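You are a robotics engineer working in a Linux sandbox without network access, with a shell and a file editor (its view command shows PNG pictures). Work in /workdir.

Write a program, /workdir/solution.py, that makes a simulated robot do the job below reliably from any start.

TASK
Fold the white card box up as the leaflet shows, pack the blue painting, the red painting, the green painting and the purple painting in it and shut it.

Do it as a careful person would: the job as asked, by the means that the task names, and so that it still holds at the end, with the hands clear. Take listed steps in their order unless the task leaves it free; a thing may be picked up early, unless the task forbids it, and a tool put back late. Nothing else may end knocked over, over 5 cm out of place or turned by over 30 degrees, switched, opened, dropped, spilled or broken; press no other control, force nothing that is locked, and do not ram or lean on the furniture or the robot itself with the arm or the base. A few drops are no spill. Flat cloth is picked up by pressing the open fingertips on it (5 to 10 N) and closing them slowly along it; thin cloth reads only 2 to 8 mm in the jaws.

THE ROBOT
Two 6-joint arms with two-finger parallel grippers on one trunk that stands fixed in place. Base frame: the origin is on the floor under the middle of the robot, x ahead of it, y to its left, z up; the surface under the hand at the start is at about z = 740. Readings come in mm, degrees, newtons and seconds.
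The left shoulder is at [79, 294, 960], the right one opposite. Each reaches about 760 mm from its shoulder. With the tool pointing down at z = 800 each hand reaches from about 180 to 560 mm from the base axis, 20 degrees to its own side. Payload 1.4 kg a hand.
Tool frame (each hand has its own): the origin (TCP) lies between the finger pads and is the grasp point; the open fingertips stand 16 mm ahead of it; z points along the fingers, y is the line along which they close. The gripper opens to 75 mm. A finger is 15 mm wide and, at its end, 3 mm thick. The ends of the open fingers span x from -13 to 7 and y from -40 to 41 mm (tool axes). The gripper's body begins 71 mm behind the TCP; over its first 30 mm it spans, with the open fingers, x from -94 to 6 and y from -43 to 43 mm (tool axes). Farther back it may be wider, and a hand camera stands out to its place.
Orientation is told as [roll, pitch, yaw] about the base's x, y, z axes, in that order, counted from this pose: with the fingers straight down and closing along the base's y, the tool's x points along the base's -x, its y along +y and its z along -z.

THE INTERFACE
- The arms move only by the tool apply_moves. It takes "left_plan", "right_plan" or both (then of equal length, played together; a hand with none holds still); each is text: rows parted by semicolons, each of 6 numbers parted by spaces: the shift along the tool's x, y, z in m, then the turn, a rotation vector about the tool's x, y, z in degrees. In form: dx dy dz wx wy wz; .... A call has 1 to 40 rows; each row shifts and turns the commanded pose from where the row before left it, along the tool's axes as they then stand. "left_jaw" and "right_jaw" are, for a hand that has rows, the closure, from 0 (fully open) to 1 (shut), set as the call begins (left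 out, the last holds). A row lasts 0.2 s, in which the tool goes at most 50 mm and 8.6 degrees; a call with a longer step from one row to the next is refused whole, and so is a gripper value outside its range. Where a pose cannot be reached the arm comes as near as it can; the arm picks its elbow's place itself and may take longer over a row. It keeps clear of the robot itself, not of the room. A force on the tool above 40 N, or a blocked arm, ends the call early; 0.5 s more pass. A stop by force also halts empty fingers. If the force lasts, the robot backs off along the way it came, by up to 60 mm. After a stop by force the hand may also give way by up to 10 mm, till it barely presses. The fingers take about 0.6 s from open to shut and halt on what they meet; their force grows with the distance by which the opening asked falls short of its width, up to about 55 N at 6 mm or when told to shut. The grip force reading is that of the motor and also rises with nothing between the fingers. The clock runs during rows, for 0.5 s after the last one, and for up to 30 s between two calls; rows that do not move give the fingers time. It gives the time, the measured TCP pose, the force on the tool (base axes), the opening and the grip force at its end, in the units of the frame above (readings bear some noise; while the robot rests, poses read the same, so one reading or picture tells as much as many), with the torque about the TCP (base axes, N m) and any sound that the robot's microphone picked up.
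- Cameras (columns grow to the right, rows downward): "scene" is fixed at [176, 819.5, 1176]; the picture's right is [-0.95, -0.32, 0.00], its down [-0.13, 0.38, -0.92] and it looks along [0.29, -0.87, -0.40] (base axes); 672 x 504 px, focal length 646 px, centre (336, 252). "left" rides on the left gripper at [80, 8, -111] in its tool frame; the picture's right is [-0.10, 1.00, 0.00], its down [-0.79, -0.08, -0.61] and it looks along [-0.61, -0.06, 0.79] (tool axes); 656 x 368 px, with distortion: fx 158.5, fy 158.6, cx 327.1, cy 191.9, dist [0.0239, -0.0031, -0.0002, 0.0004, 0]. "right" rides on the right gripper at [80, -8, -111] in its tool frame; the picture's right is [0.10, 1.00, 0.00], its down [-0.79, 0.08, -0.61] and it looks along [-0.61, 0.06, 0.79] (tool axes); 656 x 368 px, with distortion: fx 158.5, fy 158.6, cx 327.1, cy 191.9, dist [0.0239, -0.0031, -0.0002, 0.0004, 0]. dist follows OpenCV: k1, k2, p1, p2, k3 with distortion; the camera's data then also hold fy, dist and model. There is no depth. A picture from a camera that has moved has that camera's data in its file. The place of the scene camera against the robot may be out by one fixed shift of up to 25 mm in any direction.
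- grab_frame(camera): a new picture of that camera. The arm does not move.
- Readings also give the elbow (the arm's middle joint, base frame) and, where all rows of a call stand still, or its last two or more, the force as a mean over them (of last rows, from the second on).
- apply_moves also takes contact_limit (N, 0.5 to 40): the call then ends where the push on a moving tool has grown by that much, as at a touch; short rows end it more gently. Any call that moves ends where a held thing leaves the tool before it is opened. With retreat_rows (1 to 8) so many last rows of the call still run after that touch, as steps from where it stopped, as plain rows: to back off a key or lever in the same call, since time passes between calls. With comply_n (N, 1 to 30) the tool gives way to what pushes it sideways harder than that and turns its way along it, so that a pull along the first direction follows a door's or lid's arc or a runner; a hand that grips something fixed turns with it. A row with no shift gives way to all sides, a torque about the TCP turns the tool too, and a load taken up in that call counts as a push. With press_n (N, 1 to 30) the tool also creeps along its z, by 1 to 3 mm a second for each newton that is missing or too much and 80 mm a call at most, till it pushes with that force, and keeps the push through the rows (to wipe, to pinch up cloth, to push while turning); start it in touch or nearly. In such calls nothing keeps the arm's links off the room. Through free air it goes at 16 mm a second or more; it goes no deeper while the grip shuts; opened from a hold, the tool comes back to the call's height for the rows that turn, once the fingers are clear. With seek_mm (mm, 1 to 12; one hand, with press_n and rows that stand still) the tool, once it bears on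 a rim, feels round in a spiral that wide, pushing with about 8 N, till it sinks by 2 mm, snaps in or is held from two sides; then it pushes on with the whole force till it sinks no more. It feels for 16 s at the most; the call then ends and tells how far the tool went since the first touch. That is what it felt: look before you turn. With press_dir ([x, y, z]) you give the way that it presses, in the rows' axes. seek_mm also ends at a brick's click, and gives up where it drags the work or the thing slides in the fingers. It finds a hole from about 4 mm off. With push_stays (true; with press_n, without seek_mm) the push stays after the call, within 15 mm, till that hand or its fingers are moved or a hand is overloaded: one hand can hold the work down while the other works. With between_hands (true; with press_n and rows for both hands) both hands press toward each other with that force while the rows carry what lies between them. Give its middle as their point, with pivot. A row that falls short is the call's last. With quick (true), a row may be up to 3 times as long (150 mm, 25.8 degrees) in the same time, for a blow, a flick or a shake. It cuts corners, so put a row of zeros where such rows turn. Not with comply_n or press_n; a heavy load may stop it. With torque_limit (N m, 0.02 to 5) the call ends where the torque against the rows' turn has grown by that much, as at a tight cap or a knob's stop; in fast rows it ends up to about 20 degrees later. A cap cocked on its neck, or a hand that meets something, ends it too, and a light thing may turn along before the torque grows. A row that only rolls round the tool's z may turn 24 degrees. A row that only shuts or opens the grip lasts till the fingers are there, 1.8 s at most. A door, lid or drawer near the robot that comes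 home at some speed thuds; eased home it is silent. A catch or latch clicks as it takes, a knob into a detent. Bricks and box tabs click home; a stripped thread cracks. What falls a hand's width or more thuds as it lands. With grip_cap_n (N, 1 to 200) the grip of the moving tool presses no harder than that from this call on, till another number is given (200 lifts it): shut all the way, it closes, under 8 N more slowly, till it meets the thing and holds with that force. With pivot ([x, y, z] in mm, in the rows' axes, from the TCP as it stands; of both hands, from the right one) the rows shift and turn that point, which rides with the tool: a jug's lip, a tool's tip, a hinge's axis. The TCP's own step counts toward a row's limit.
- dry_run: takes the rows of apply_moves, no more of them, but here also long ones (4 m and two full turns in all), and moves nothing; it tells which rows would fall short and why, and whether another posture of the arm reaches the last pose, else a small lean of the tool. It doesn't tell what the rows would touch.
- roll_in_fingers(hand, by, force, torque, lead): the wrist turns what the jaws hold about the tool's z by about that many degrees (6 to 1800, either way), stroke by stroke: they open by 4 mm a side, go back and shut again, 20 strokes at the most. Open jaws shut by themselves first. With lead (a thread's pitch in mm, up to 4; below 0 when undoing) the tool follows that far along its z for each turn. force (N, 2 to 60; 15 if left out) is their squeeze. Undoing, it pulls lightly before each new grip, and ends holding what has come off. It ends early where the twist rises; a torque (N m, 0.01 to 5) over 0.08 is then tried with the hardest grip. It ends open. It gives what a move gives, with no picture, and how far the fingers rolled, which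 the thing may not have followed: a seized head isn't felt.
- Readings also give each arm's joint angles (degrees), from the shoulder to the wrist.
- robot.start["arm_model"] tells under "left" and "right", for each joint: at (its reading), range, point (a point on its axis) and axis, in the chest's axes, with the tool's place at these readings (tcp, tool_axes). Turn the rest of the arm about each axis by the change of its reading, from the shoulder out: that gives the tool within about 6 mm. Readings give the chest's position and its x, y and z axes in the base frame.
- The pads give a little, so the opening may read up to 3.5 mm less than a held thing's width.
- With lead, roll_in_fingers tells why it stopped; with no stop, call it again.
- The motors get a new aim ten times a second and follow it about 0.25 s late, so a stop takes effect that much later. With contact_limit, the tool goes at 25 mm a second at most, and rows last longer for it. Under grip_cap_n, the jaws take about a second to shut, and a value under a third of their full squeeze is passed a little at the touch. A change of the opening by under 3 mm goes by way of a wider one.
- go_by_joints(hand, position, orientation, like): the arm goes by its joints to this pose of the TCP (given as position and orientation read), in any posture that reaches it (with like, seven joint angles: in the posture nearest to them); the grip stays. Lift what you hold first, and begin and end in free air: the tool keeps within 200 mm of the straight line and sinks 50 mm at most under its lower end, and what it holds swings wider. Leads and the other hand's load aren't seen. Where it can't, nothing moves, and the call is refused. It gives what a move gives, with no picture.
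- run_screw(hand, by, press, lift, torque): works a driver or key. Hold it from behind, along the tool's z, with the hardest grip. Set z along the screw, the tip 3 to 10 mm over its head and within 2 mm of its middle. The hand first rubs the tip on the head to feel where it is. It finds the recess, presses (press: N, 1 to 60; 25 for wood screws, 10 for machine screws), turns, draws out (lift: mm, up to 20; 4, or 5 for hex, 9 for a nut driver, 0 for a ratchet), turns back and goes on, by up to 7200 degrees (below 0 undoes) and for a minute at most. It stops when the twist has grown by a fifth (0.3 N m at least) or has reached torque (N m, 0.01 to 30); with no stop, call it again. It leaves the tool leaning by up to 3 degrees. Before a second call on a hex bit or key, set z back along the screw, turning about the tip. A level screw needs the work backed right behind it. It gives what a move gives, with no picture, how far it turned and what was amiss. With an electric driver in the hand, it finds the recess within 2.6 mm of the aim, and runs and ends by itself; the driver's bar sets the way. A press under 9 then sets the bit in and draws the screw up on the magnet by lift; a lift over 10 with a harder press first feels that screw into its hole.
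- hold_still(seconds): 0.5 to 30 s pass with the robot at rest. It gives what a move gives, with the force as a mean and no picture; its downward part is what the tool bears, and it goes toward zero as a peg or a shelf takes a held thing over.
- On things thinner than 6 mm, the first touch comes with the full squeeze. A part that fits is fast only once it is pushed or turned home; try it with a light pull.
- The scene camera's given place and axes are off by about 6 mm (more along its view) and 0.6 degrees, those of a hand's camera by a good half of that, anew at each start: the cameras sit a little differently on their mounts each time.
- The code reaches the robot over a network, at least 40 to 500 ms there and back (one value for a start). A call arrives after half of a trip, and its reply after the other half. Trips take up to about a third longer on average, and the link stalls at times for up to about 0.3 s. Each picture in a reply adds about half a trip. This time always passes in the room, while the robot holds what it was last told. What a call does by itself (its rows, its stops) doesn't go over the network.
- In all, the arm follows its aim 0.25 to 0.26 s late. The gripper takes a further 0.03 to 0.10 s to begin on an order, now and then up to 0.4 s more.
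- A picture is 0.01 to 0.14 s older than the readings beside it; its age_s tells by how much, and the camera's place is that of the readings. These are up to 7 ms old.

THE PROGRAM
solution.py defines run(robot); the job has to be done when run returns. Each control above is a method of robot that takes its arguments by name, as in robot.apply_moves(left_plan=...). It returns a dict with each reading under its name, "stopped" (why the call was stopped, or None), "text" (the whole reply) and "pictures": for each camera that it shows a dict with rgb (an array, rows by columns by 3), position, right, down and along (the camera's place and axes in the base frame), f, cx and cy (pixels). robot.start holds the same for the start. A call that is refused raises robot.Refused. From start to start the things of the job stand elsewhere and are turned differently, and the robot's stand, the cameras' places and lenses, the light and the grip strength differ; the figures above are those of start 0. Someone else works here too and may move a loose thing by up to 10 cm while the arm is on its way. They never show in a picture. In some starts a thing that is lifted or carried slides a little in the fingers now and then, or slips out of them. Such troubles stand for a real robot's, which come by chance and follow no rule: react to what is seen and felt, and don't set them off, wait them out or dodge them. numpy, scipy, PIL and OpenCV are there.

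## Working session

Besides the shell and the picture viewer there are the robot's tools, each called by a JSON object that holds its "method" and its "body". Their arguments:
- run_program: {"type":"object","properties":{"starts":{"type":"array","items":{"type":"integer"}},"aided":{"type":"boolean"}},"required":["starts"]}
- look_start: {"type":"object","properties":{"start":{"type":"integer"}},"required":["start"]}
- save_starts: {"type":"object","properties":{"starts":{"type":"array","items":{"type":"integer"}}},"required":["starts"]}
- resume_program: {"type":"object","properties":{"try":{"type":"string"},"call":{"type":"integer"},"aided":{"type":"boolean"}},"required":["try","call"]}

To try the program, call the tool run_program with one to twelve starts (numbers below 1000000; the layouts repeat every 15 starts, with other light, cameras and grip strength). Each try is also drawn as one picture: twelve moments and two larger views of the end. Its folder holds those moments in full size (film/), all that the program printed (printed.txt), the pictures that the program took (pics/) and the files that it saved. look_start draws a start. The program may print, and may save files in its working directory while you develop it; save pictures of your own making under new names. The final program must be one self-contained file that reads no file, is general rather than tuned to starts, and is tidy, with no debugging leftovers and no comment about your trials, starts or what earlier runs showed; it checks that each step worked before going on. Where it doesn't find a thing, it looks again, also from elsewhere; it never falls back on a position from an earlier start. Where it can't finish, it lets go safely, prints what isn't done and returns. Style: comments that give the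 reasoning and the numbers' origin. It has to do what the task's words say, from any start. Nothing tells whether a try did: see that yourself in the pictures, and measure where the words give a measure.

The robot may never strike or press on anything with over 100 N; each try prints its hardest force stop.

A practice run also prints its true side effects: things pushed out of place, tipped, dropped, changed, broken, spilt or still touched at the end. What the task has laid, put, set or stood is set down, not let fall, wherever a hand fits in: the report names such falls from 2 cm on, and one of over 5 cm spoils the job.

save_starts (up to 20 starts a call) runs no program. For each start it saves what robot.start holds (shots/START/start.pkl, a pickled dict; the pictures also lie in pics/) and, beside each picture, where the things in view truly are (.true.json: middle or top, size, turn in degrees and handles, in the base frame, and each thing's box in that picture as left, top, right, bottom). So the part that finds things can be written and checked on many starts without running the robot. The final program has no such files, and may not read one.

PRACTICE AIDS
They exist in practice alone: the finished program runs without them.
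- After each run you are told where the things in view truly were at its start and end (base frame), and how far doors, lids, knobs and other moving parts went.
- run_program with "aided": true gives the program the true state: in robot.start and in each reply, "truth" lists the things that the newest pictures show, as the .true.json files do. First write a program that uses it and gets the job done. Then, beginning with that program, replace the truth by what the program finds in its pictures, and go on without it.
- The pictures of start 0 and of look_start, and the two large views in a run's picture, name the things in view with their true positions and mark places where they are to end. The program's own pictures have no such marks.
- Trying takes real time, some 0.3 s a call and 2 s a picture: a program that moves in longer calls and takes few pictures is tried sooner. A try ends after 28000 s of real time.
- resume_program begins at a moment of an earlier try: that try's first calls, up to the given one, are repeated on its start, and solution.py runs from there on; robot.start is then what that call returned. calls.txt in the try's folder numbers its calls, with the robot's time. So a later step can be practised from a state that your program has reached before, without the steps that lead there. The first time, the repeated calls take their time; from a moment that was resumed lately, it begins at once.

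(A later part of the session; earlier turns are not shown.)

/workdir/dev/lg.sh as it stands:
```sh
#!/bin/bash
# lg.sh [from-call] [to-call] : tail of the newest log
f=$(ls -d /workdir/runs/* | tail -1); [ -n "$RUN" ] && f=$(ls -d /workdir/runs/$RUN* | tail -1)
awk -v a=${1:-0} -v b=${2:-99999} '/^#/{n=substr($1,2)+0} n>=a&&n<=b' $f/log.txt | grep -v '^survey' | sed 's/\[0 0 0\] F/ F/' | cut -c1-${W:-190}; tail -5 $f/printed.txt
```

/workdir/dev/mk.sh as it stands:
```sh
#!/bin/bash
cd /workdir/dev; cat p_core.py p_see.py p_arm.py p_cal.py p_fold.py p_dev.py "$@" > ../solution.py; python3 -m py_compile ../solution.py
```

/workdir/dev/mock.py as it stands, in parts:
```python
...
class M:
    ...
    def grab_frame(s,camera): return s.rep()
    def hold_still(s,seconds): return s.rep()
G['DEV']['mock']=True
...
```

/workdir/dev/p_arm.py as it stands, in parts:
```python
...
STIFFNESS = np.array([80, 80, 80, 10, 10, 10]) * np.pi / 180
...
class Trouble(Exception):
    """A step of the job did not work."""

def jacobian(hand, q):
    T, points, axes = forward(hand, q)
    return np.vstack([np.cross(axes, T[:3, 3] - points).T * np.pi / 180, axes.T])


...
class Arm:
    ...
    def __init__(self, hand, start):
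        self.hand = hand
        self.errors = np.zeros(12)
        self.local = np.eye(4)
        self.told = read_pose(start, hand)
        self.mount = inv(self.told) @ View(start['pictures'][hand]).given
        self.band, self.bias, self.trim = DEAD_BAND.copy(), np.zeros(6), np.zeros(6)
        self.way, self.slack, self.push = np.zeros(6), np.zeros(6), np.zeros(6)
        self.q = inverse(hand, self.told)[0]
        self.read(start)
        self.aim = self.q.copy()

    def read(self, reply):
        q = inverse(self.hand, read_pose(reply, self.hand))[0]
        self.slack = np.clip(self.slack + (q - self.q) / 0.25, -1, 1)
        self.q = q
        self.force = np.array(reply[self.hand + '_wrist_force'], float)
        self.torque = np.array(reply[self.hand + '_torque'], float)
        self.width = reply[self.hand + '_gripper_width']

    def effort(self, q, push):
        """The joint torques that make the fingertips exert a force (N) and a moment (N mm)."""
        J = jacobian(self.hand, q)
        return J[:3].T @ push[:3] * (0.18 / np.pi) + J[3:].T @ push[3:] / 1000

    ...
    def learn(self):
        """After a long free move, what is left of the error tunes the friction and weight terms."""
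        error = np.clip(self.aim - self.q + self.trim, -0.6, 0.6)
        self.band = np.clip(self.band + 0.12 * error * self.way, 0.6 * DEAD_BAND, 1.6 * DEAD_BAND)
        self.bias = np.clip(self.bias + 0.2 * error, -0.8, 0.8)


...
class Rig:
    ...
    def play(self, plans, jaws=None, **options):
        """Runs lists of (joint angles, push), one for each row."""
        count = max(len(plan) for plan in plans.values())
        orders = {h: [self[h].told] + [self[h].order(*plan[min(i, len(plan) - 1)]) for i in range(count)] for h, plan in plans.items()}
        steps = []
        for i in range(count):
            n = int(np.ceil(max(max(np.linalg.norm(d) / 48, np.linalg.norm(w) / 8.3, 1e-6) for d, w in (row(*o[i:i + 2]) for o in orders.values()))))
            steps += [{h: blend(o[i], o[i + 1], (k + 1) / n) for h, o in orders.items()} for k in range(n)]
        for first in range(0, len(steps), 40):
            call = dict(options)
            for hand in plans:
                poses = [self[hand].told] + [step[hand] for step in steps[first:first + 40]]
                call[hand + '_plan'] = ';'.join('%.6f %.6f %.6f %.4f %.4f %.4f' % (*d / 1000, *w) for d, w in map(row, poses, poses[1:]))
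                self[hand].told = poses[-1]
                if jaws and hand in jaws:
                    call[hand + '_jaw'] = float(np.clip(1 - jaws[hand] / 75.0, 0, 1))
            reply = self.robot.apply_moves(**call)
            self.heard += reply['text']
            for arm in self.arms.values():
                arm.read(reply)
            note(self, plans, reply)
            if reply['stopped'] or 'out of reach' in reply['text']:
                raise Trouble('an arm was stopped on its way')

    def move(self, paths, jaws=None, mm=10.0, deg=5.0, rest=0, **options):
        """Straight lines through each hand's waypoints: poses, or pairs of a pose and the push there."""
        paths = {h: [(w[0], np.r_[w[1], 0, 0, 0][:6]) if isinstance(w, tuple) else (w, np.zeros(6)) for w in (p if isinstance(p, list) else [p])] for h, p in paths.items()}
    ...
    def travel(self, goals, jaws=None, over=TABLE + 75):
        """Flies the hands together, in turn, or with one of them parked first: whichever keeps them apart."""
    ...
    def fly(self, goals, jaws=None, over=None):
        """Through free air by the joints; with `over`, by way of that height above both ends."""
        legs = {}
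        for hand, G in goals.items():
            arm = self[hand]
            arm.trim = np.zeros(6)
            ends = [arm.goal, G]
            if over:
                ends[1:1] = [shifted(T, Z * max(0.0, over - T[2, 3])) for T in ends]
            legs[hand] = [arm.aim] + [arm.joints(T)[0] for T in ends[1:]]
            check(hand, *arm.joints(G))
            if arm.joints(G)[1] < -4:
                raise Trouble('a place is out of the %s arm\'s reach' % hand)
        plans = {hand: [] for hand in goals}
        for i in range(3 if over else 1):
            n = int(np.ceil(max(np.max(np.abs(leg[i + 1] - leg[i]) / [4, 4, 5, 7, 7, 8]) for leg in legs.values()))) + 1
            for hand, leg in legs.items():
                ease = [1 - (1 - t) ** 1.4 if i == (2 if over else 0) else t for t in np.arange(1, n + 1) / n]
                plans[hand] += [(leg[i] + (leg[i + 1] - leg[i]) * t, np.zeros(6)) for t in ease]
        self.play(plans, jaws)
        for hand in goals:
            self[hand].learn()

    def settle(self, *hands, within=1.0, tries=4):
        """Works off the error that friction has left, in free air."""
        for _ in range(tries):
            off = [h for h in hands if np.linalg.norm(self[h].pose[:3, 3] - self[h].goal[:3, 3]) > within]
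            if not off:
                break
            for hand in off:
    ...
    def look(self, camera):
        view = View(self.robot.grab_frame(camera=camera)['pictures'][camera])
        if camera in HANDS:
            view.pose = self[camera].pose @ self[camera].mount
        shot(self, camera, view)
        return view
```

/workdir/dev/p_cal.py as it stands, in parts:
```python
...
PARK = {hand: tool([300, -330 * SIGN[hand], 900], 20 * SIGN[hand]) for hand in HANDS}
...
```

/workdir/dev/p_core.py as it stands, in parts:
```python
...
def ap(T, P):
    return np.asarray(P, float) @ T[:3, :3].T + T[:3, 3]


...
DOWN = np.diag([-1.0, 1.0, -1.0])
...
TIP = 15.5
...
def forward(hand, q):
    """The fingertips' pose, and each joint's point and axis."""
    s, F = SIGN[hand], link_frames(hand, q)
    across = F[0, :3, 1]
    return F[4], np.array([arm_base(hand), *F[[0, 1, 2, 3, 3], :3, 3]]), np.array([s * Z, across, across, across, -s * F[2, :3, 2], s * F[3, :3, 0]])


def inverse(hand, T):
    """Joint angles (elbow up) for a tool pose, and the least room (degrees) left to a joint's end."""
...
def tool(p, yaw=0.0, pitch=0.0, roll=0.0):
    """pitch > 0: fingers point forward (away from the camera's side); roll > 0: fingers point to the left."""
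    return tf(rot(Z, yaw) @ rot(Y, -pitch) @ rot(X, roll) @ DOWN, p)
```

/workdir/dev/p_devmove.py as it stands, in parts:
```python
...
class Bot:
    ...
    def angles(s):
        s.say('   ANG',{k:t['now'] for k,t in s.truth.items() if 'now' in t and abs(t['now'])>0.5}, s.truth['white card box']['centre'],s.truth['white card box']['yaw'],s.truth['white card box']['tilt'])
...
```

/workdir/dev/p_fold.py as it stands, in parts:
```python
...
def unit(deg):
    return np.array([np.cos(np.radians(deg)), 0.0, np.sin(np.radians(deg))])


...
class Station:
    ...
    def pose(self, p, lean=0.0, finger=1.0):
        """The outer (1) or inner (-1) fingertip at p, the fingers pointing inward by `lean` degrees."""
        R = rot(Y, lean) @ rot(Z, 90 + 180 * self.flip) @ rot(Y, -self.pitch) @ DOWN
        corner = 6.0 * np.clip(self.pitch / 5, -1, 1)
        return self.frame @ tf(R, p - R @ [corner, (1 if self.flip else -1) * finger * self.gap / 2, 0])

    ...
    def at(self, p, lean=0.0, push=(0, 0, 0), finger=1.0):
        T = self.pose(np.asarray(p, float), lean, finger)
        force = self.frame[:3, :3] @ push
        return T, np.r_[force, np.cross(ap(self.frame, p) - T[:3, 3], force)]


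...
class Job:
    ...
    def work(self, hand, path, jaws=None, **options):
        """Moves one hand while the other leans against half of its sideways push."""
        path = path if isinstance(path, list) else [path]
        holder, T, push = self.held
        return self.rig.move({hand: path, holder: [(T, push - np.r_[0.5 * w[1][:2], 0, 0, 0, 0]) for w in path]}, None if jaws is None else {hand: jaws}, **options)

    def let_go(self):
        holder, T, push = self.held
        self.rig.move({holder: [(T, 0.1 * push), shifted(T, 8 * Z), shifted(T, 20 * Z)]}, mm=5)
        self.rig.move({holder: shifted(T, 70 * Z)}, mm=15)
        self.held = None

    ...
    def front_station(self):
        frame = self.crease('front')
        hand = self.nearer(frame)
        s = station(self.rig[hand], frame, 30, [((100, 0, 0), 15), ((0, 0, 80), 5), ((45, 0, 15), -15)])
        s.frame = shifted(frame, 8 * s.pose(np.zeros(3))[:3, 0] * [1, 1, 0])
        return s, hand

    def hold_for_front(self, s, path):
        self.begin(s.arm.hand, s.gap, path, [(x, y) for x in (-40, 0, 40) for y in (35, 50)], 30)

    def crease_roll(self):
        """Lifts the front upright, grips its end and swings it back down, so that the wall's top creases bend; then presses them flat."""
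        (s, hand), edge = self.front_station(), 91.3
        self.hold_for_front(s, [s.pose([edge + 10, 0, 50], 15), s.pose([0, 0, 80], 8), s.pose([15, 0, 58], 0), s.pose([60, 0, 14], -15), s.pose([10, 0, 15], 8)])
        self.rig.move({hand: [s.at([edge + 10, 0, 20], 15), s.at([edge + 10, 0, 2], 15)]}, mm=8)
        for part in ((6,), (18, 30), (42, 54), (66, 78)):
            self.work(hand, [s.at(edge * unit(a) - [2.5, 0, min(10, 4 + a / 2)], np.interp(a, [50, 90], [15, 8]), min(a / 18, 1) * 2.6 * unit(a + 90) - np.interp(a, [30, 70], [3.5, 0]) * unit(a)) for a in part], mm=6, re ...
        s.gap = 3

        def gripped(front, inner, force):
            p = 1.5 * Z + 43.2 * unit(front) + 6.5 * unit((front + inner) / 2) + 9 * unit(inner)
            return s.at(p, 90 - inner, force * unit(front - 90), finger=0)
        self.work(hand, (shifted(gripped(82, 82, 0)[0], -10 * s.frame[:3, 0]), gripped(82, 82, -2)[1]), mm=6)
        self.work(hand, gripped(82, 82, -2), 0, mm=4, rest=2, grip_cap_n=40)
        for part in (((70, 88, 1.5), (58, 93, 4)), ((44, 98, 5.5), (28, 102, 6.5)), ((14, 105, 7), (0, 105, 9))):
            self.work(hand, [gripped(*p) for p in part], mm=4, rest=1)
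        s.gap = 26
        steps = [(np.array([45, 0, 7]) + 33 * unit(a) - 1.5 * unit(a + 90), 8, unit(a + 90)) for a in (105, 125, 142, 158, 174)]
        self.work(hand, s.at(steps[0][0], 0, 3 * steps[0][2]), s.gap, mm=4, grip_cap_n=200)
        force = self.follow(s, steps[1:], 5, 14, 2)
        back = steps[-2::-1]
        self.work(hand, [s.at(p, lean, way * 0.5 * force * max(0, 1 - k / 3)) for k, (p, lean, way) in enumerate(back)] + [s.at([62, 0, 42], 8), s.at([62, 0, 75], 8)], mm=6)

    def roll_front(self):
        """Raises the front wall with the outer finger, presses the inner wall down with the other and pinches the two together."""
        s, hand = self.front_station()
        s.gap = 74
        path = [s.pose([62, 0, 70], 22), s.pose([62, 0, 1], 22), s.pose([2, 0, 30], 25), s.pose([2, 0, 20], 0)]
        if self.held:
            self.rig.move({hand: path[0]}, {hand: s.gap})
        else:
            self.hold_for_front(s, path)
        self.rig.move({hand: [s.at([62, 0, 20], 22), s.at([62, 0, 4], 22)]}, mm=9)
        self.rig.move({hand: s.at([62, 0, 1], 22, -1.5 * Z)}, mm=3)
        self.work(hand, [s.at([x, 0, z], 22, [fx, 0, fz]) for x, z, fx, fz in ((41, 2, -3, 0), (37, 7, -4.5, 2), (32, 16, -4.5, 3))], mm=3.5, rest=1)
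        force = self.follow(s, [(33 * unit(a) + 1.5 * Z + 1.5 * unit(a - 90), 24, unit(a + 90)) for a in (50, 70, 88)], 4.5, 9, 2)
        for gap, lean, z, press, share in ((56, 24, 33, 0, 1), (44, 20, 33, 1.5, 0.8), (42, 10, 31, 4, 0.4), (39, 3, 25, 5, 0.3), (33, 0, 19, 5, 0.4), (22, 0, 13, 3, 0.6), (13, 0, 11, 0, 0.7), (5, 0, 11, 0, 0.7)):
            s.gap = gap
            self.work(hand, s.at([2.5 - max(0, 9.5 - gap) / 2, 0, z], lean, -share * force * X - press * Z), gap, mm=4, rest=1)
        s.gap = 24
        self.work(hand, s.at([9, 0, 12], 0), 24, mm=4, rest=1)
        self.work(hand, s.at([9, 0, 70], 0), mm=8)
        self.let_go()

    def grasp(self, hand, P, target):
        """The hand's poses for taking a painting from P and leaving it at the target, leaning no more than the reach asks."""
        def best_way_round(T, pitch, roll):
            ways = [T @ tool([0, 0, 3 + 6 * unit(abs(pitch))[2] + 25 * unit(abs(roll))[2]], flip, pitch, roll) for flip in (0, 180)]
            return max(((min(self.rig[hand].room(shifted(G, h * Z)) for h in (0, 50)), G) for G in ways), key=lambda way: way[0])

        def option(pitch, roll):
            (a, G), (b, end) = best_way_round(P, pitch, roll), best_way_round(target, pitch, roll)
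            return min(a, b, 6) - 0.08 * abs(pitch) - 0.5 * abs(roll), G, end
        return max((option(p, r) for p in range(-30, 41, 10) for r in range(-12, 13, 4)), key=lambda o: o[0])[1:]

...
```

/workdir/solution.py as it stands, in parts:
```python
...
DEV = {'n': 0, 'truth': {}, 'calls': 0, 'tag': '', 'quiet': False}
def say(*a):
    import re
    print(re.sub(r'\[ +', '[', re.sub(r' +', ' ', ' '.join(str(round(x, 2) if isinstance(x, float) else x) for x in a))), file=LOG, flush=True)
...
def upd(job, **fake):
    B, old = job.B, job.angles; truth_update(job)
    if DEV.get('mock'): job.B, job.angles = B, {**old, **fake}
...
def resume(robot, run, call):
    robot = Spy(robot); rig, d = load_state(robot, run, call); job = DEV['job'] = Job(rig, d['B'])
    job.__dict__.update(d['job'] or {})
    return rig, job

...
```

```bash
cd /workdir; tail -16 runs/031_start13/calls.txt | cut -c1-150
python3 - <<'E'
import re
s=open('/workdir/dev/p_fold.py').read()
a=s.index('    def roll_front(self):'); b=s.index('    def grasp(self')
new='''    def roll_front(self):
        """Sweeps the inner wall over with the inner fingertip, the outer finger following to back the front wall, and pinches the two."""
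        s, hand = self.front_station()
        s.gap = 40

        def touch(front, inner, r=29.0):
            top = np.interp(inner, [110, 180], [10, 90])
            return 1.5 * Z + 43.2 * unit(front) + 6.5 * unit(front + top) + r * unit(front + inner) + np.interp(inner, [60, 120], [4.5, 1.5]) * unit(front + inner - 90)
        first = touch(self.angles['front'], self.angles['inner']) + 15 * X
        path = [s.pose(first + 45 * Z, 20, -1), s.pose(first, 20, -1), s.pose(touch(70, 70), 20, -1), s.pose(touch(90, 170), 0, -1)]
        if self.held:
            self.rig.move({hand: path[0]}, {hand: s.gap})
        else:
            self.hold_for_front(s, path)
        self.rig.move({hand: path[1]}, mm=9)
        for front, inner, lean, force, way in ((45, 56, 20, 1.5, 180), (65, 68, 20, 3, 205), (78, 80, 20, 4.5, 232), (86, 92, 18, 6, 255), (89, 104, 14, 7.5, 268)):
            self.work(hand, s.at(touch(front, inner), lean, force * unit(way), -1), mm=4, rest=1)
        for inner, lean, press in ((116, 7, 9), (130, 2, 10), (145, 0, 9), (160, 0, 6), (172, 0, 4), (180, 0, 3)):
            p = touch(90, inner)
            s.gap = 2.5 - p[0]
            self.work(hand, s.at(p, lean, -press * Z - X, -1), s.gap, mm=4, rest=1)
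        self.work(hand, s.at(p, 0, -3 * Z, -1), 0, rest=3)
        s.gap = 24
        self.work(hand, s.at([9, 0, 15], 0), 24, mm=4, rest=1)
        self.work(hand, s.at([9, 0, 70], 0), mm=8)
        self.let_go()

'''
open('/workdir/dev/p_fold.py','w').write(s[:a]+new+s[b:])
E
cat > dev/e24.py <<'E'

def run(robot):
    rig,job=resume(robot,31,282); upd(job,front=24,inner=48)
    DEV['tag']='roll'; job.roll_front(); upd(job); rig.look('right')
E
dev/mk.sh e24.py; python3 dev/mock.py
```

```text
279 565.6 s apply_moves
280 567.0 s apply_moves
281 571.5 s apply_moves
282 571.6 s grab_frame
283 572.9 s apply_moves
284 575.1 s apply_moves
285 576.1 s apply_moves
286 579.2 s apply_moves
287 580.8 s apply_moves
288 582.2 s apply_moves
289 583.6 s apply_moves
290 584.7 s apply_moves
291 585.7 s apply_moves
292 586.7 s apply_moves
293 588.1 s apply_moves
294 589.5 s apply_moves
40 lines
roll           hands  28 table  20 trunk 112 joints  33 reach  59
```

{"method": "resume_program", "body": {"try": "031_start13", "call": 282, "aided": true}}

```text
start 13: the program crashed; ended at 591 s after 12 calls; force stops 0; side effects: art box is still touched; art box front is still touched; art box inner is still touched; picture: runs/032_start13/film.png
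truly, at the start (base frame, mm): white card box middle [405.0, -11.0, 741.0], turned -105.0 degrees; blue painting middle [413.0, 195.0, 748.0], turned -118.0 degrees; white card box inside top [407.0, -11.0, 743.0], turned -105.0 degrees; red painting middle [397.0, -276.0, 748.0], turned 41.0 degrees; green painting middle [638.0, 208.0, 748.0], turned 61.0 degrees; purple painting middle [588.0, -276.0, 748.0], turned 140.0 degrees; white card box left front ear middle [345.0, 122.0, 741.0], turned to -0.0 degrees (shut 90.0, open 0.0); white card box wall top middle [294.0, 19.0, 741.0], turned to -0.0 degrees (shut 90.0, open 0.0); white card box inner wall middle [270.0, 25.0, 741.0], turned to 0.0 degrees (shut 90.0, open 0.0); white card box front wall middle [318.0, 12.0, 741.0], turned to -0.0 degrees (shut 90.0, open 0.0); white card box left side middle [435.0, 98.0, 741.0], turned to 0.0 degrees (shut 90.0, open 0.0); white card box right front ear middle [287.0, -96.0, 741.0], turned to -0.0 degrees (shut 90.0, open 0.0); white card box right side middle [376.0, -120.0, 741.0], turned to 0.0 degrees (shut 90.0, open 0.0); white card box left back ear middle [522.0, 75.0, 741.0], turned to 0.0 degrees (shut 90.0, open 0.0); white card box right back ear middle [463.0, -143.0, 741.0], turned to 0.0 degrees (shut 90.0, open 0.0); white card box back wall middle [493.0, -34.0, 741.0], turned to -0.0 degrees (shut 90.0, open 0.0)
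truly, at the end (base frame, mm): white card box middle [386.0, -51.0, 741.0], turned 4.0 degrees; blue painting middle [332.0, 406.0, 748.0], turned 179.0 degrees; white card box inside top [386.0, -49.0, 743.0], turned 4.0 degrees; red painting middle [327.0, -411.0, 748.0], turned -1.0 degrees; green painting middle [444.0, 405.0, 748.0], turned 179.0 degrees; purple painting middle [434.0, -412.0, 748.0], turned 179.0 degrees; white card box inner wall middle [389.0, -108.0, 770.0], turned to 125.7 degrees (shut 90.0, open 0.0); white card box front wall middle [390.0, -120.0, 763.0], turned to 90.1 degrees (shut 90.0, open 0.0); white card box wall top middle [390.0, -118.0, 787.0], turned to 32.7 degrees (shut 90.0, open 0.0); white card box left back ear middle [312.0, 19.0, 764.0], turned to 68.6 degrees (shut 90.0, open 0.0); white card box back wall middle [380.0, 40.0, 742.0], turned to 0.3 degrees (shut 90.0, open 0.0); white card box left front ear middle [325.0, -121.0, 764.0], turned to 89.7 degrees (shut 90.0, open 0.0); white card box right front ear middle [455.0, -112.0, 764.0], turned to 89.7 degrees (shut 90.0, open 0.0); white card box left side middle [294.0, -57.0, 763.0], turned to 87.8 degrees (shut 90.0, open 0.0); white card box right back ear middle [450.0, 21.0, 764.0], turned to 85.0 degrees (shut 90.0, open 0.0); white card box right side middle [478.0, -45.0, 763.0], turned to 87.8 degrees (shut 90.0, open 0.0)
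truly, parts that move: white card box left front ear turns from 90 (shut) to 0 (open) degrees: -0 at the start, -0 to 95 on the way, 89.7 at the end; white card box wall top turns from 90 (shut) to 0 (open) degrees: -0 at the start, -0.7 to 32.7 on the way, 32.7 at the end; white card box inner wall turns from 90 (shut) to 0 (open) degrees: 0 at the start, -0.5 to 131.9 on the way, 125.7 at the end; white card box front wall turns from 90 (shut) to 0 (open) degrees: -0 at the start, -0.2 to 90.4 on the way, 90.1 at the end; white card box left side turns from 90 (shut) to 0 (open) degrees: 0 at the start, 0 to 87.8 on the way, 87.8 at the end; white card box right front ear turns from 90 (shut) to 0 (open) degrees: -0 at the start, -0 to 95 on the way, 89.7 at the end; white card box right side turns from 90 (shut) to 0 (open) degrees: 0 at the start, 0 to 87.8 on the way, 87.8 at the end; white card box left back ear turns from 90 (shut) to 0 (open) degrees: 0 at the start, 0 to 68.6 on the way, 68.6 at the end
Traceback (most recent call last):
  File "solution.py", line 1171, in run
    DEV['tag']='roll'; job.roll_front(); upd(job); rig.look('right')
                       ~~~~~~~~~~~~~~^^
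  File "solution.py", line 1038, in roll_front
    self.work(hand, s.at(p, lean, -press * Z - X, -1), s.gap, mm=4, rest=1)
    ~~~~~~~~~^^^^^^^^^^^^^^^^^^^^^^^^^^^^^^^^^^^^^^^^^^^^^^^^^^^^^^^^^^^^^^
  File "solution.py", line 849, in work
    return self.rig.move({hand: path, holder: [(T, push - np.r_[0.5 * w[1][:2], 0, 0, 0, 0]) for w in path]}, None if jaws is None else {hand: jaws}, **options)
           ~~~~~~~~~~~~~^^^^^^^^^^^^^^^^^^^^^^^^^^^^^^^^^^^^^^^^^^^^^^^^^^^^^^^^^^^^^^^^^^^^^^^^^^^^^^^^^^^^^^^^^^^^^^^^^^^^^^^^^^^^^^^^^^^^^^^^^^^^^^^^^^^^^^^^
  File "solution.py", line 586, in move
    self.play({h: plan + plan[-1:] * rest for h, plan in plans.items()}, jaws, **options)
    ~~~~~~~~~^^^^^^^^^^^^^^^^^^^^^^^^^^^^^^^^^^^^^^^^^^^^^^^^^^^^^^^^^^^^^^^^^^^^^^^^^^^^
  File "solution.py", line 1148, in play
    return _play(self, plans, jaws, **o)
  File "solution.py", line 565, in play
    raise Trouble('an arm was stopped on its way')
<run_path>.Trouble: an arm was stopped on its way
```

```bash
cd /workdir; dev/lg.sh | cut -c1-170 | head -40
```

```text
#283 look scene earL=85.5 top=1.5 inner=48.2 front=24.3 sideL=80.8 earR=85.5 sideR?=81.6 heelL=68.6 heelR=85.0 wingL?=1.1 wingR?=1.2 box(386 -51 741 y4 t0)
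#284 roll r[-11 -162 86] e[-3 -2 -1] F[0 -1 0] w40 
#285 roll r[-10 -162 43] e[-2 -1 0] F[0 0 0] w40 
#286 roll r[-11 -120 61] e[-3 2 2] F[0 -2 -2] w40 top=2.6 inner=58.8 front=41.9
#287 roll r[-10 -87 64] e[-2 4 0] F[0 -2 1] w40 top=4.5 inner=66.7 front=63.7
#288 roll r[-10 -69 54] e[-2 2 -3] F[-1 -3 2] w40 top=6.9 inner=80.6 front=73.1
#289 roll r[-9 -65 43] e[-1 -3 -6] F[-1 -2 4] w40 earL=86.5 top=9.7 inner=97.6 front=75.7 earR=86.5
#290 roll r[-9 -59 40] e[-1 0 -2] F[-1 0 7] w40 earL=95.0 front=82.7 sideL=82.2 earR=95.0
#291 roll r[-9 -56 27] e[-1 0 -10] F[-1 -1 5] w32 earL=89.2 inner=120.4 front=87.0 sideL=86.1 earR=89.2 sideR=86.1
#292 roll r[-9 -56 19] e[-1 1 -13] F[0 0 4] w29 inner=131.9 front=90.1
#293 roll r[-9 -57 16] e[-1 2 -10] F[-2 -1 3] w25 top=20.0 inner=130.1 sideL=87.4 sideR=87.3
#294 roll r[-11 -59 16] e[-2 1 -4] F[-1 1 1] w20 top=32.7 inner=125.7
 TEXT #294 ['stopped in row 3 (right hand): the held thing left the tool; the commanded pose is now the measured one']
  File "solution.py", line 1148, in play
    return _play(self, plans, jaws, **o)
  File "solution.py", line 565, in play
    raise Trouble('an arm was stopped on its way')
<run_path>.Trouble: an arm was stopped on its way
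```

```bash
cd /workdir
python3 - <<'E'
s=open('/workdir/dev/p_arm.py').read()
s=s.replace('''            if reply['stopped'] or 'out of reach' in reply['text']:
                raise Trouble('an arm was stopped on its way')
''','''            if reply['stopped'] or 'out of reach' in reply['text']:
                for hand, arm in self.arms.items():
                    arm.halt(hand in plans)
                raise Stopped(reply['stopped'] or 'a place is out of reach')
''')
s=s.replace('''def jacobian(hand, q):''','''class Stopped(Trouble):
    """The controller ended a move early."""


def jacobian(hand, q):''')
s=s.replace('''        self.aim = self.q.copy()

    def read''','''        self.aim, self.sure = self.q.copy(), True

    def read''')
s=s.replace('''    def effort(self, q, push):''','''    def halt(self, moved):
        """After a stop the controller may aim at the measured pose; the force reading tells whether it does."""
        lag = inverse(self.hand, self.told)[0] - self.q
        felt = self.effort(self.q, -np.r_[self.force, 1000 * self.torque]) / STIFFNESS
        if moved or np.linalg.norm((lag - felt) * STIFFNESS) > np.linalg.norm(felt * STIFFNESS) + 1:
            self.told, self.aim = forward(self.hand, self.q + felt * (np.linalg.norm(self.force) > 6))[0], self.q.copy()
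            self.push, self.trim = np.zeros(6), np.zeros(6)
        self.sure = False

    def effort(self, q, push):''')
s=s.replace('''        self.play(plans, jaws)
        for hand in goals:
            self[hand].learn()
''','''        self.play(plans, jaws)
        for hand in goals:
            arm = self[hand]
            if not getattr(arm, 'sure', True):
                turn = Ro.from_matrix(arm.told[:3, :3] @ DOWN).as_euler('xyz', degrees=True)
                arm.read(self.robot.go_by_joints(hand=hand, position=ap(arm.told, -TIP * Z).tolist(), orientation=turn.tolist()))
                arm.sure = True
                say('resync', hand, inverse(hand, arm.told)[0] - arm.q)
            arm.learn()
''')
open('/workdir/dev/p_arm.py','w').write(s)
E
cat > dev/e25.py <<'E'

def run(robot):
    rig,job=resume(robot,32,292); DEV['tag']='pinch'
    s,hand=job.front_station(); s.gap=9.5
    job.work(hand, s.at([1.5,0,16],0,-2*Z-X), 0, mm=4, rest=3); say(DEV['last']['right_finger_force'])
    job.work(hand, s.at([1.5,0,16],0,-10*Z-X), mm=4, rest=2); say(DEV['last']['right_finger_force'])
    job.work(hand, s.at([1.5,0,14],0), mm=4); s.gap=24
    job.work(hand, s.at([9,0,15],0), 24, mm=4, rest=1)
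    job.work(hand, s.at([9,0,70],0), mm=8)
    job.let_go(); rig['right'].sure=False
    rig.travel({'left':PARK['left'],'right':tool(ap(job.B,[20,-10,110]),0)},{'right':75}); upd(job); rig.look('right')
E
dev/mk.sh e25.py; sed -i 's/    def hold_still(s,seconds): return s.rep()/    def hold_still(s,seconds): return s.rep()\n    def go_by_joints(s,**k): return s.rep()/' dev/mock.py; python3 dev/mock.py
```

```text
22 lines
pinch          hands  29 table  20 trunk 113 joints  17 reach  35
```

{"method": "resume_program", "body": {"try": "032_start13", "call": 292, "aided": true}}

```text
start 13: the program ran to its end; ended at 608 s after 11 calls; force stops 0; side effects: none; picture: runs/033_start13/film.png
truly, at the start (base frame, mm): white card box middle [405.0, -11.0, 741.0], turned -105.0 degrees; blue painting middle [413.0, 195.0, 748.0], turned -118.0 degrees; white card box inside top [407.0, -11.0, 743.0], turned -105.0 degrees; red painting middle [397.0, -276.0, 748.0], turned 41.0 degrees; green painting middle [638.0, 208.0, 748.0], turned 61.0 degrees; purple painting middle [588.0, -276.0, 748.0], turned 140.0 degrees; white card box left front ear middle [345.0, 122.0, 741.0], turned to -0.0 degrees (shut 90.0, open 0.0); white card box wall top middle [294.0, 19.0, 741.0], turned to -0.0 degrees (shut 90.0, open 0.0); white card box inner wall middle [270.0, 25.0, 741.0], turned to 0.0 degrees (shut 90.0, open 0.0); white card box front wall middle [318.0, 12.0, 741.0], turned to -0.0 degrees (shut 90.0, open 0.0); white card box left side middle [435.0, 98.0, 741.0], turned to 0.0 degrees (shut 90.0, open 0.0); white card box right front ear middle [287.0, -96.0, 741.0], turned to -0.0 degrees (shut 90.0, open 0.0); white card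 box right side middle [376.0, -120.0, 741.0], turned to 0.0 degrees (shut 90.0, open 0.0); white card box left back ear middle [522.0, 75.0, 741.0], turned to 0.0 degrees (shut 90.0, open 0.0); white card box right back ear middle [463.0, -143.0, 741.0], turned to 0.0 degrees (shut 90.0, open 0.0); white card box back wall middle [493.0, -34.0, 741.0], turned to -0.0 degrees (shut 90.0, open 0.0)
truly, at the end (base frame, mm): white card box middle [386.0, -51.0, 741.0], turned 4.0 degrees; blue painting middle [332.0, 406.0, 748.0], turned 179.0 degrees; white card box inside top [386.0, -49.0, 743.0], turned 4.0 degrees; red painting middle [327.0, -411.0, 748.0], turned -1.0 degrees; green painting middle [444.0, 405.0, 748.0], turned 179.0 degrees; purple painting middle [434.0, -412.0, 748.0], turned 179.0 degrees; white card box inner wall middle [391.0, -129.0, 792.0], turned to 69.2 degrees (shut 90.0, open 0.0); white card box right front ear middle [458.0, -114.0, 767.0], turned to 85.7 degrees (shut 90.0, open 0.0); white card box wall top middle [392.0, -147.0, 779.0], turned to 30.3 degrees (shut 90.0, open 0.0); white card box right side middle [481.0, -45.0, 763.0], turned to 81.5 degrees (shut 90.0, open 0.0); white card box front wall middle [391.0, -133.0, 758.0], turned to 51.5 degrees (shut 90.0, open 0.0); white card box right back ear middle [452.0, 22.0, 766.0], turned to 84.9 degrees (shut 90.0, open 0.0); white card box left front ear middle [323.0, -122.0, 767.0], turned to 85.7 degrees (shut 90.0, open 0.0); white card box left side middle [292.0, -57.0, 763.0], turned to 81.6 degrees (shut 90.0, open 0.0); white card box left back ear middle [309.0, 19.0, 766.0], turned to 68.6 degrees (shut 90.0, open 0.0); white card box back wall middle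 [380.0, 40.0, 742.0], turned to 0.4 degrees (shut 90.0, open 0.0)
truly, parts that move: white card box left front ear turns from 90 (shut) to 0 (open) degrees: -0 at the start, -0 to 95 on the way, 85.7 at the end; white card box wall top turns from 90 (shut) to 0 (open) degrees: -0 at the start, -0 to 57.1 on the way, 30.3 at the end; white card box inner wall turns from 90 (shut) to 0 (open) degrees: 0 at the start, 0 to 131.9 on the way, 69.2 at the end; white card box front wall turns from 90 (shut) to 0 (open) degrees: -0 at the start, -0 to 90.7 on the way, 51.5 at the end; white card box left side turns from 90 (shut) to 0 (open) degrees: 0 at the start, 0 to 88 on the way, 81.6 at the end; white card box right front ear turns from 90 (shut) to 0 (open) degrees: -0 at the start, -0 to 95 on the way, 85.7 at the end; white card box right side turns from 90 (shut) to 0 (open) degrees: 0 at the start, 0 to 88 on the way, 81.5 at the end; white card box left back ear turns from 90 (shut) to 0 (open) degrees: 0 at the start, 0 to 68.6 on the way, 68.6 at the end
```

```bash
cd /workdir; dev/lg.sh | cut -c1-170 | head -40
```

```text
#293 pinch r[-10 -64 18] e[-1 0 2] F[-3 0 0] w8 earL=90.0 top=56.2 inner=122.9 front=90.7 sideL=88.0 earR=90.0 sideR=88.0 heelL=68.6 heelR=85.0 wingL?=1.0 wingR?=1.2 box(
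54.8
#294 pinch r[-10 -65 19] e[-2 0 2] F[-1 0 12] w8 
54.6
#295 pinch r[-10 -65 18] e[-1 1 5] F[-2 1 0] w8 inner=122.0
#296 pinch r[-9 -61 19] e[-1 5 4] F[-1 1 1] w24 top=46.7 inner=108.9 front=88.3
#297 pinch r[-10 -67 69] e[-2 -1 -1] F[1 1 -2] w24 earL=85.7 top=30.3 inner=69.2 front=51.5 sideL=81.6 earR=85.7
#298 pinch l[-40 52 23] e[0 1 -2] F[0 0 -1] w0 
#299 pinch l[-39 51 76] e[1 1 0] F[0 0 -1] w0 sideR=81.5
#300 pinch l[-54 385 163] e[1 1 3] F[2 0 0] w0 r[19 -12 109] e[-2 0 -1] F[-2 -2 -1] w75 
resync right [-0.1 0.6 -0.3 0.2 -0.3 -0.1]
#302 look scene 
#303 look right 
```

```bash
cd /workdir
python3 - <<'E'
s=open('/workdir/dev/p_fold.py').read()
a=s.index('        s.gap = 3\n\n        def gripped'); b=s.index('    def grasp(self')
new='''        s.gap = 17

        def bent(front, lean, force):
            return s.at(1.5 * Z + 34 * unit(front) + 1.5 * unit(front + 90), lean, force * unit(0.7 * front - 90), -1)
        self.work(hand, s.at([-8, 0, 60], 4, -3 * X, -1), s.gap, mm=6)
        self.work(hand, s.at([-6, 0, 35], 0, -2 * X, -1), mm=6)
        for part in (((72, -6, 1.5), (60, -12, 4)), ((45, -16, 8), (30, -18, 11)), ((15, -20, 13), (0, -20, 15))):
            self.work(hand, [bent(*p) for p in part], mm=4, rest=1)
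        s.gap = 40
        self.work(hand, [bent(10, -5, 5), bent(25, 5, 0), s.at([25, 0, 50], 15, finger=-1), s.at([35, 0, 85], 20, finger=-1)], s.gap, mm=7)

    def roll_front(self):
        """Sweeps the inner wall over with the inner fingertip, the outer finger following to back the front wall, and pinches the two."""
        s, hand = self.front_station()
        s.gap = 40

        def touch(front, bend, r=29.0):
            return 1.5 * Z + 43.2 * unit(front) + 6.5 * unit(front + min(bend - 8, 90)) + r * unit(front + bend) + np.interp(bend, [60, 120], [4.5, 1.5]) * unit(front + bend - 90)
        first = touch(self.angles['front'], self.angles['inner'] + self.angles['top']) + 18 * X
        path = [s.pose(first + 45 * Z, 20, -1), s.pose(first, 20, -1), s.pose(touch(70, 70), 20, -1), s.pose(touch(90, 170), 0, -1)]
        if self.held:
            self.rig.move({hand: path[0]}, {hand: s.gap})
        else:
            self.hold_for_front(s, path)
        self.rig.move({hand: path[1]}, mm=9)
        for front, bend, lean, force, way in ((45, 56, 20, 1.5, 180), (65, 68, 20, 3, 205), (78, 80, 20, 4.5, 232), (86, 92, 18, 6, 255), (89, 104, 14, 7.5, 268)):
            self.work(hand, s.at(touch(front, bend), lean, force * unit(way), -1), mm=4, rest=1)
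        for bend, lean, press in ((116, 7, 8), (132, 2, 7)):
            p = touch(90, bend)
            s.gap = 2.5 - p[0]
            self.work(hand, s.at(p, lean, -press * Z - X, -1), s.gap, mm=4, rest=1)
        s.gap = 9.5
        self.work(hand, s.at([1.5, 0, 17], 0, -3 * Z - X), 0, mm=4, rest=3)
        s.gap = 24
        self.work(hand, s.at([9, 0, 17], 0), s.gap, mm=4, rest=1)
        self.work(hand, s.at([9, 0, 70], 0), mm=8)
        self.let_go()

'''
open('/workdir/dev/p_fold.py','w').write(s[:a]+new+s[b:])
E
cat > dev/e23.py <<'E'

def run(robot):
    rig,job=resume(robot,30,260); upd(job)
    DEV['tag']='pre'; job.crease_roll(); upd(job,front=24,top=50,inner=0)
    DEV['tag']='roll'; job.roll_front(); upd(job)
E
dev/mk.sh e23.py; python3 dev/mock.py
```

```text
63 lines
pre            hands  26 table  30 trunk  34 joints   6 reach  28
roll           hands  30 table  30 trunk  35 joints   5 reach  27
```

{"method": "resume_program", "body": {"try": "030_start13", "call": 260, "aided": true}}

```text
start 13: the program crashed; ended at 556 s after 14 calls; force stops 0; side effects: art box is still touched; art box front is still touched; art box inner is still touched; picture: runs/034_start13/film.png
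truly, at the start (base frame, mm): white card box middle [405.0, -11.0, 741.0], turned -105.0 degrees; blue painting middle [413.0, 195.0, 748.0], turned -118.0 degrees; white card box inside top [407.0, -11.0, 743.0], turned -105.0 degrees; red painting middle [397.0, -276.0, 748.0], turned 41.0 degrees; green painting middle [638.0, 208.0, 748.0], turned 61.0 degrees; purple painting middle [588.0, -276.0, 748.0], turned 140.0 degrees; white card box left front ear middle [345.0, 122.0, 741.0], turned to -0.0 degrees (shut 90.0, open 0.0); white card box wall top middle [294.0, 19.0, 741.0], turned to -0.0 degrees (shut 90.0, open 0.0); white card box inner wall middle [270.0, 25.0, 741.0], turned to 0.0 degrees (shut 90.0, open 0.0); white card box front wall middle [318.0, 12.0, 741.0], turned to -0.0 degrees (shut 90.0, open 0.0); white card box left side middle [435.0, 98.0, 741.0], turned to 0.0 degrees (shut 90.0, open 0.0); white card box right front ear middle [287.0, -96.0, 741.0], turned to -0.0 degrees (shut 90.0, open 0.0); white card box right side middle [376.0, -120.0, 741.0], turned to 0.0 degrees (shut 90.0, open 0.0); white card box left back ear middle [522.0, 75.0, 741.0], turned to 0.0 degrees (shut 90.0, open 0.0); white card box right back ear middle [463.0, -143.0, 741.0], turned to 0.0 degrees (shut 90.0, open 0.0); white card box back wall middle [493.0, -34.0, 741.0], turned to -0.0 degrees (shut 90.0, open 0.0)
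truly, at the end (base frame, mm): white card box middle [386.0, -51.0, 741.0], turned 4.0 degrees; blue painting middle [332.0, 406.0, 748.0], turned 179.0 degrees; white card box inside top [386.0, -49.0, 743.0], turned 4.0 degrees; red painting middle [327.0, -411.0, 748.0], turned -1.0 degrees; green painting middle [444.0, 405.0, 748.0], turned 179.0 degrees; purple painting middle [434.0, -412.0, 748.0], turned 179.0 degrees; white card box wall top middle [392.0, -153.0, 772.0], turned to 51.8 degrees (shut 90.0, open 0.0); white card box inner wall middle [392.0, -150.0, 797.0], turned to 8.2 degrees (shut 90.0, open 0.0); white card box front wall middle [391.0, -137.0, 755.0], turned to 39.5 degrees (shut 90.0, open 0.0); white card box left back ear middle [309.0, 19.0, 766.0], turned to 68.6 degrees (shut 90.0, open 0.0); white card box back wall middle [380.0, 39.0, 742.0], turned to 0.0 degrees (shut 90.0, open 0.0); white card box left front ear middle [322.0, -123.0, 767.0], turned to 85.7 degrees (shut 90.0, open 0.0); white card box left side middle [291.0, -57.0, 763.0], turned to 81.0 degrees (shut 90.0, open 0.0); white card box right front ear middle [458.0, -114.0, 767.0], turned to 85.7 degrees (shut 90.0, open 0.0); white card box right back ear middle [452.0, 21.0, 766.0], turned to 85.0 degrees (shut 90.0, open 0.0); white card box lid middle [375.0, 125.0, 742.0], turned to -0.0 degrees (shut 90.0, open 0.0)
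truly, parts that move: white card box left front ear turns from 90 (shut) to 0 (open) degrees: -0 at the start, -0 to 89 on the way, 85.7 at the end; white card box wall top turns from 90 (shut) to 0 (open) degrees: -0 at the start, -0.7 to 51.8 on the way, 51.8 at the end; white card box inner wall turns from 90 (shut) to 0 (open) degrees: 0 at the start, -0.3 to 9.3 on the way, 8.2 at the end; white card box front wall turns from 90 (shut) to 0 (open) degrees: -0 at the start, -0 to 87.2 on the way, 39.5 at the end; white card box left side turns from 90 (shut) to 0 (open) degrees: 0 at the start, 0 to 81.5 on the way, 81 at the end; white card box right front ear turns from 90 (shut) to 0 (open) degrees: -0 at the start, -0 to 89 on the way, 85.7 at the end; white card box right side turns from 90 (shut) to 0 (open) degrees: 0 at the start, 0 to 81.6 on the way, 81.6 at the end; white card box left back ear turns from 90 (shut) to 0 (open) degrees: 0 at the start, 0 to 68.6 on the way, 68.6 at the end
Traceback (most recent call last):
  File "solution.py", line 1187, in run
    DEV['tag']='pre'; job.crease_roll(); upd(job,front=24,top=50,inner=0)
                      ~~~~~~~~~~~~~~~^^
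  File "solution.py", line 1030, in crease_roll
    self.work(hand, [bent(*p) for p in part], mm=4, rest=1)
    ~~~~~~~~~^^^^^^^^^^^^^^^^^^^^^^^^^^^^^^^^^^^^^^^^^^^^^^
  File "solution.py", line 870, in work
    return self.rig.move({hand: path, holder: [(T, push - np.r_[0.5 * w[1][:2], 0, 0, 0, 0]) for w in path]}, None if jaws is None else {hand: jaws}, **options)
           ~~~~~~~~~~~~~^^^^^^^^^^^^^^^^^^^^^^^^^^^^^^^^^^^^^^^^^^^^^^^^^^^^^^^^^^^^^^^^^^^^^^^^^^^^^^^^^^^^^^^^^^^^^^^^^^^^^^^^^^^^^^^^^^^^^^^^^^^^^^^^^^^^^^^^
  File "solution.py", line 601, in move
    self.play({h: plan + plan[-1:] * rest for h, plan in plans.items()}, jaws, **options)
    ~~~~~~~~~^^^^^^^^^^^^^^^^^^^^^^^^^^^^^^^^^^^^^^^^^^^^^^^^^^^^^^^^^^^^^^^^^^^^^^^^^^^^
  File "solution.py", line 1164, in play
    return _play(self, plans, jaws, **o)
  File "solution.py", line 580, in play
    raise Stopped(reply['stopped'] or 'a place is out of reach')
<run_path>.Stopped: stopped in row 6 (right hand): the held thing left the tool; the commanded pose is now the measured one
```

```bash
cd /workdir; dev/lg.sh 270 | cut -c1-170 | head -40
```

```text
#270 pre r[-12 -66 81] e[-4 5 -1] F[0 -2 0] w31 earL=86.7 top=7.4 front=76.5 earR=86.7
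#271 pre r[-10 -63 62] e[-2 7 3] F[-1 -3 2] w17 earL=89.0 top=4.3 inner=3.4 front=87.2 earR=89.0
#272 pre r[-10 -69 36] e[-2 2 1] F[-2 -2 1] w17 earL=87.6 top=2.8 inner=2.1 front=80.9 earR=87.6
#273 pre r[-9 -90 33] e[-2 3 0] F[-1 1 5] w17 earL=85.7 top=11.2 inner=9.3 front=68.2 earR=85.7
#274 pre r[-10 -101 27] e[-2 5 4] F[1 2 3] w17 top=51.8 inner=8.2 front=39.5
 TEXT #274 ['stopped in row 6 (right hand): the held thing left the tool; the commanded pose is now the measured one']
  File "solution.py", line 1164, in play
    return _play(self, plans, jaws, **o)
  File "solution.py", line 580, in play
    raise Stopped(reply['stopped'] or 'a place is out of reach')
<run_path>.Stopped: stopped in row 6 (right hand): the held thing left the tool; the commanded pose is now the measured one
```

```bash
cd /workdir
python3 - <<'E'
s=open('/workdir/dev/p_fold.py').read()
a=s.index('        for part in (((72, -6, 1.5)'); b=s.index('        s.gap = 40\n        self.work(hand, [bent(10')
s=s[:a]+'''        s.gap = 20
        self.work(hand, [bent(*p) for p in ((72, -6, 1.5), (60, -12, 4), (45, -16, 8), (30, -20, 11), (15, -24, 13), (0, -25, 15))], s.gap, mm=4, rest=1)
'''+s[b:]
s=s.replace('''        s.gap = 17

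        def bent''','''        s.gap = 16

        def bent''')
a=s.index('        for bend, lean, press in ((116, 7, 8)'); b=s.index('        s.gap = 9.5')
s=s[:a]+'''        s.gap = 31
        self.work(hand, [s.at(touch(90, bend), lean, -8 * Z - X, -1) for bend, lean in ((116, 7), (130, 2))], s.gap, mm=4, rest=1)
'''+s[b:]
open('/workdir/dev/p_fold.py','w').write(s)
E
dev/mk.sh e23.py; python3 dev/mock.py
```

```text
57 lines
pre            hands  15 table  30 trunk  34 joints   6 reach  28
roll           hands  30 table  30 trunk  35 joints   5 reach  27
```

{"method": "resume_program", "body": {"try": "030_start13", "call": 260, "aided": true}}

```text
start 13: the program ran to its end; ended at 588 s after 29 calls; force stops 0; side effects: none; picture: runs/035_start13/film.png
truly, at the start (base frame, mm): white card box middle [405.0, -11.0, 741.0], turned -105.0 degrees; blue painting middle [413.0, 195.0, 748.0], turned -118.0 degrees; white card box inside top [407.0, -11.0, 743.0], turned -105.0 degrees; red painting middle [397.0, -276.0, 748.0], turned 41.0 degrees; green painting middle [638.0, 208.0, 748.0], turned 61.0 degrees; purple painting middle [588.0, -276.0, 748.0], turned 140.0 degrees; white card box left front ear middle [345.0, 122.0, 741.0], turned to -0.0 degrees (shut 90.0, open 0.0); white card box wall top middle [294.0, 19.0, 741.0], turned to -0.0 degrees (shut 90.0, open 0.0); white card box inner wall middle [270.0, 25.0, 741.0], turned to 0.0 degrees (shut 90.0, open 0.0); white card box front wall middle [318.0, 12.0, 741.0], turned to -0.0 degrees (shut 90.0, open 0.0); white card box left side middle [435.0, 98.0, 741.0], turned to 0.0 degrees (shut 90.0, open 0.0); white card box right front ear middle [287.0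, -96.0, 741.0], turned to -0.0 degrees (shut 90.0, open 0.0); white card box right side middle [376.0, -120.0, 741.0], turned to 0.0 degrees (shut 90.0, open 0.0); white card box left back ear middle [522.0, 75.0, 741.0], turned to 0.0 degrees (shut 90.0, open 0.0); white card box right back ear middle [463.0, -143.0, 741.0], turned to 0.0 degrees (shut 90.0, open 0.0); white card box back wall middle [493.0, -34.0, 741.0], turned to -0.0 degrees (shut 90.0, open 0.0)
truly, at the end (base frame, mm): white card box middle [386.0, -51.0, 741.0], turned 4.0 degrees; blue painting middle [332.0, 406.0, 748.0], turned 179.0 degrees; white card box inside top [386.0, -49.0, 743.0], turned 4.0 degrees; red painting middle [327.0, -411.0, 748.0], turned -1.0 degrees; green painting middle [444.0, 405.0, 748.0], turned 179.0 degrees; purple painting middle [434.0, -412.0, 748.0], turned 179.0 degrees; white card box inner wall middle [391.0, -130.0, 795.0], turned to 37.5 degrees (shut 90.0, open 0.0); white card box wall top middle [392.0, -147.0, 778.0], turned to 51.8 degrees (shut 90.0, open 0.0); white card box front wall middle [391.0, -134.0, 758.0], turned to 49.5 degrees (shut 90.0, open 0.0); white card box left back ear middle [309.0, 19.0, 766.0], turned to 68.6 degrees (shut 90.0, open 0.0); white card box left front ear middle [323.0, -123.0, 767.0], turned to 85.7 degrees (shut 90.0, open 0.0); white card box right front ear middle [458.0, -114.0, 767.0], turned to 85.7 degrees (shut 90.0, open 0.0); white card box back wall middle [380.0, 40.0, 742.0], turned to 0.4 degrees (shut 90.0, open 0.0); white card box left side middle [292.0, -57.0, 763.0], turned to 81.6 degrees (shut 90.0, open 0.0); white card box right back ear middle [452.0, 21.0, 766.0], turned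 to 85.0 degrees (shut 90.0, open 0.0); white card box right side middle [481.0, -45.0, 763.0], turned to 81.5 degrees (shut 90.0, open 0.0)
truly, parts that move: white card box left front ear turns from 90 (shut) to 0 (open) degrees: -0 at the start, -0 to 104.4 on the way, 85.7 at the end; white card box wall top turns from 90 (shut) to 0 (open) degrees: -0 at the start, -0.7 to 97.5 on the way, 51.8 at the end; white card box inner wall turns from 90 (shut) to 0 (open) degrees: 0 at the start, -0.4 to 75.8 on the way, 37.5 at the end; white card box front wall turns from 90 (shut) to 0 (open) degrees: -0 at the start, -0.1 to 89.9 on the way, 49.5 at the end; white card box left side turns from 90 (shut) to 0 (open) degrees: 0 at the start, 0 to 91.8 on the way, 81.6 at the end; white card box right front ear turns from 90 (shut) to 0 (open) degrees: -0 at the start, -0 to 103.7 on the way, 85.7 at the end; white card box right side turns from 90 (shut) to 0 (open) degrees: 0 at the start, 0 to 91.7 on the way, 81.5 at the end; white card box left back ear turns from 90 (shut) to 0 (open) degrees: 0 at the start, 0 to 68.6 on the way, 68.6 at the end
```

```bash
cd /workdir; dev/lg.sh 270 | cut -c1-170 | head -40
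```

```text
#270 pre r[-12 -66 82] e[-4 5 0] F[-1 -2 0] w31 earL=86.6 top=7.5 inner=6.4 front=76.3 earR=86.6
#271 pre r[-9 -62 63] e[-1 8 4] F[-3 -3 1] w16 earL=89.3 top=4.3 inner=3.6 front=88.6 earR=89.3
#272 pre r[-8 -68 38] e[0 3 3] F[-2 -3 2] w16 earL=88.0 top=2.2 inner=1.5 front=82.5 earR=88.0
#273 pre r[-9 -110 8] e[-2 2 1] F[-4 -2 18] w19 earL=85.7 top=92.5 inner=10.8 front=-0.1 earR=86.4
#274 pre r[-8 -121 79] e[1 0 1] F[1 1 -1] w40 top=46.6 inner=1.4 front=14.1
#275 look scene 
#276 roll r[-9 -170 79] e[-1 -1 0] F[-3 0 1] w40 
#277 roll r[-10 -171 35] e[-2 -2 1] F[0 0 0] w40 
#278 roll r[-10 -116 61] e[-3 2 1] F[0 -1 0] w40 top=54.1 front=44.0
#279 roll r[-11 -83 62] e[-3 3 -1] F[-2 -2 1] w40 top=64.6 inner=3.1 front=65.1
#280 roll r[-11 -63 53] e[-2 2 -2] F[-1 -2 2] w40 earL=90.9 top=75.0 inner=5.3 front=77.0 earR=90.3
#281 roll r[-11 -53 44] e[-3 3 0] F[-1 0 6] w41 earL=104.4 top=79.3 inner=8.2 front=87.0 sideL=85.4 earR=103.7 sideR=85.5
#282 roll r[-10 -52 33] e[-2 1 -2] F[-1 -1 8] w41 earL=102.4 top=92.8 inner=11.3 front=88.1 sideL=91.8 earR=101.4 sideR=91.7
#283 roll r[-11 -55 21] e[-3 0 -5] F[-1 -2 6] w31 earL=90.5 top=97.5 inner=38.0 front=89.9 sideL=90.1 earR=91.8 sideR=90.3
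#284 roll r[-11 -60 21] e[-2 4 5] F[-1 -3 2] w16 earL=89.6 top=85.9 inner=75.8 sideL=88.9 earR=90.3 sideR=88.8
#285 roll r[-9 -59 21] e[-1 7 4] F[0 2 1] w24 top=84.6 inner=64.1 front=87.6
#286 roll r[-11 -68 69] e[-3 -2 -1] F[0 0 -1] w24 earL=85.7 top=51.8 inner=37.5 front=49.5 sideL=81.6 earR=85.7
#287 roll l[-39 50 24] e[1 -1 -2] F[0 -1 -1] w0 
#288 roll l[-38 49 74] e[2 -1 -2] F[2 0 -1] w0 sideR=81.5
#289 look scene 
```

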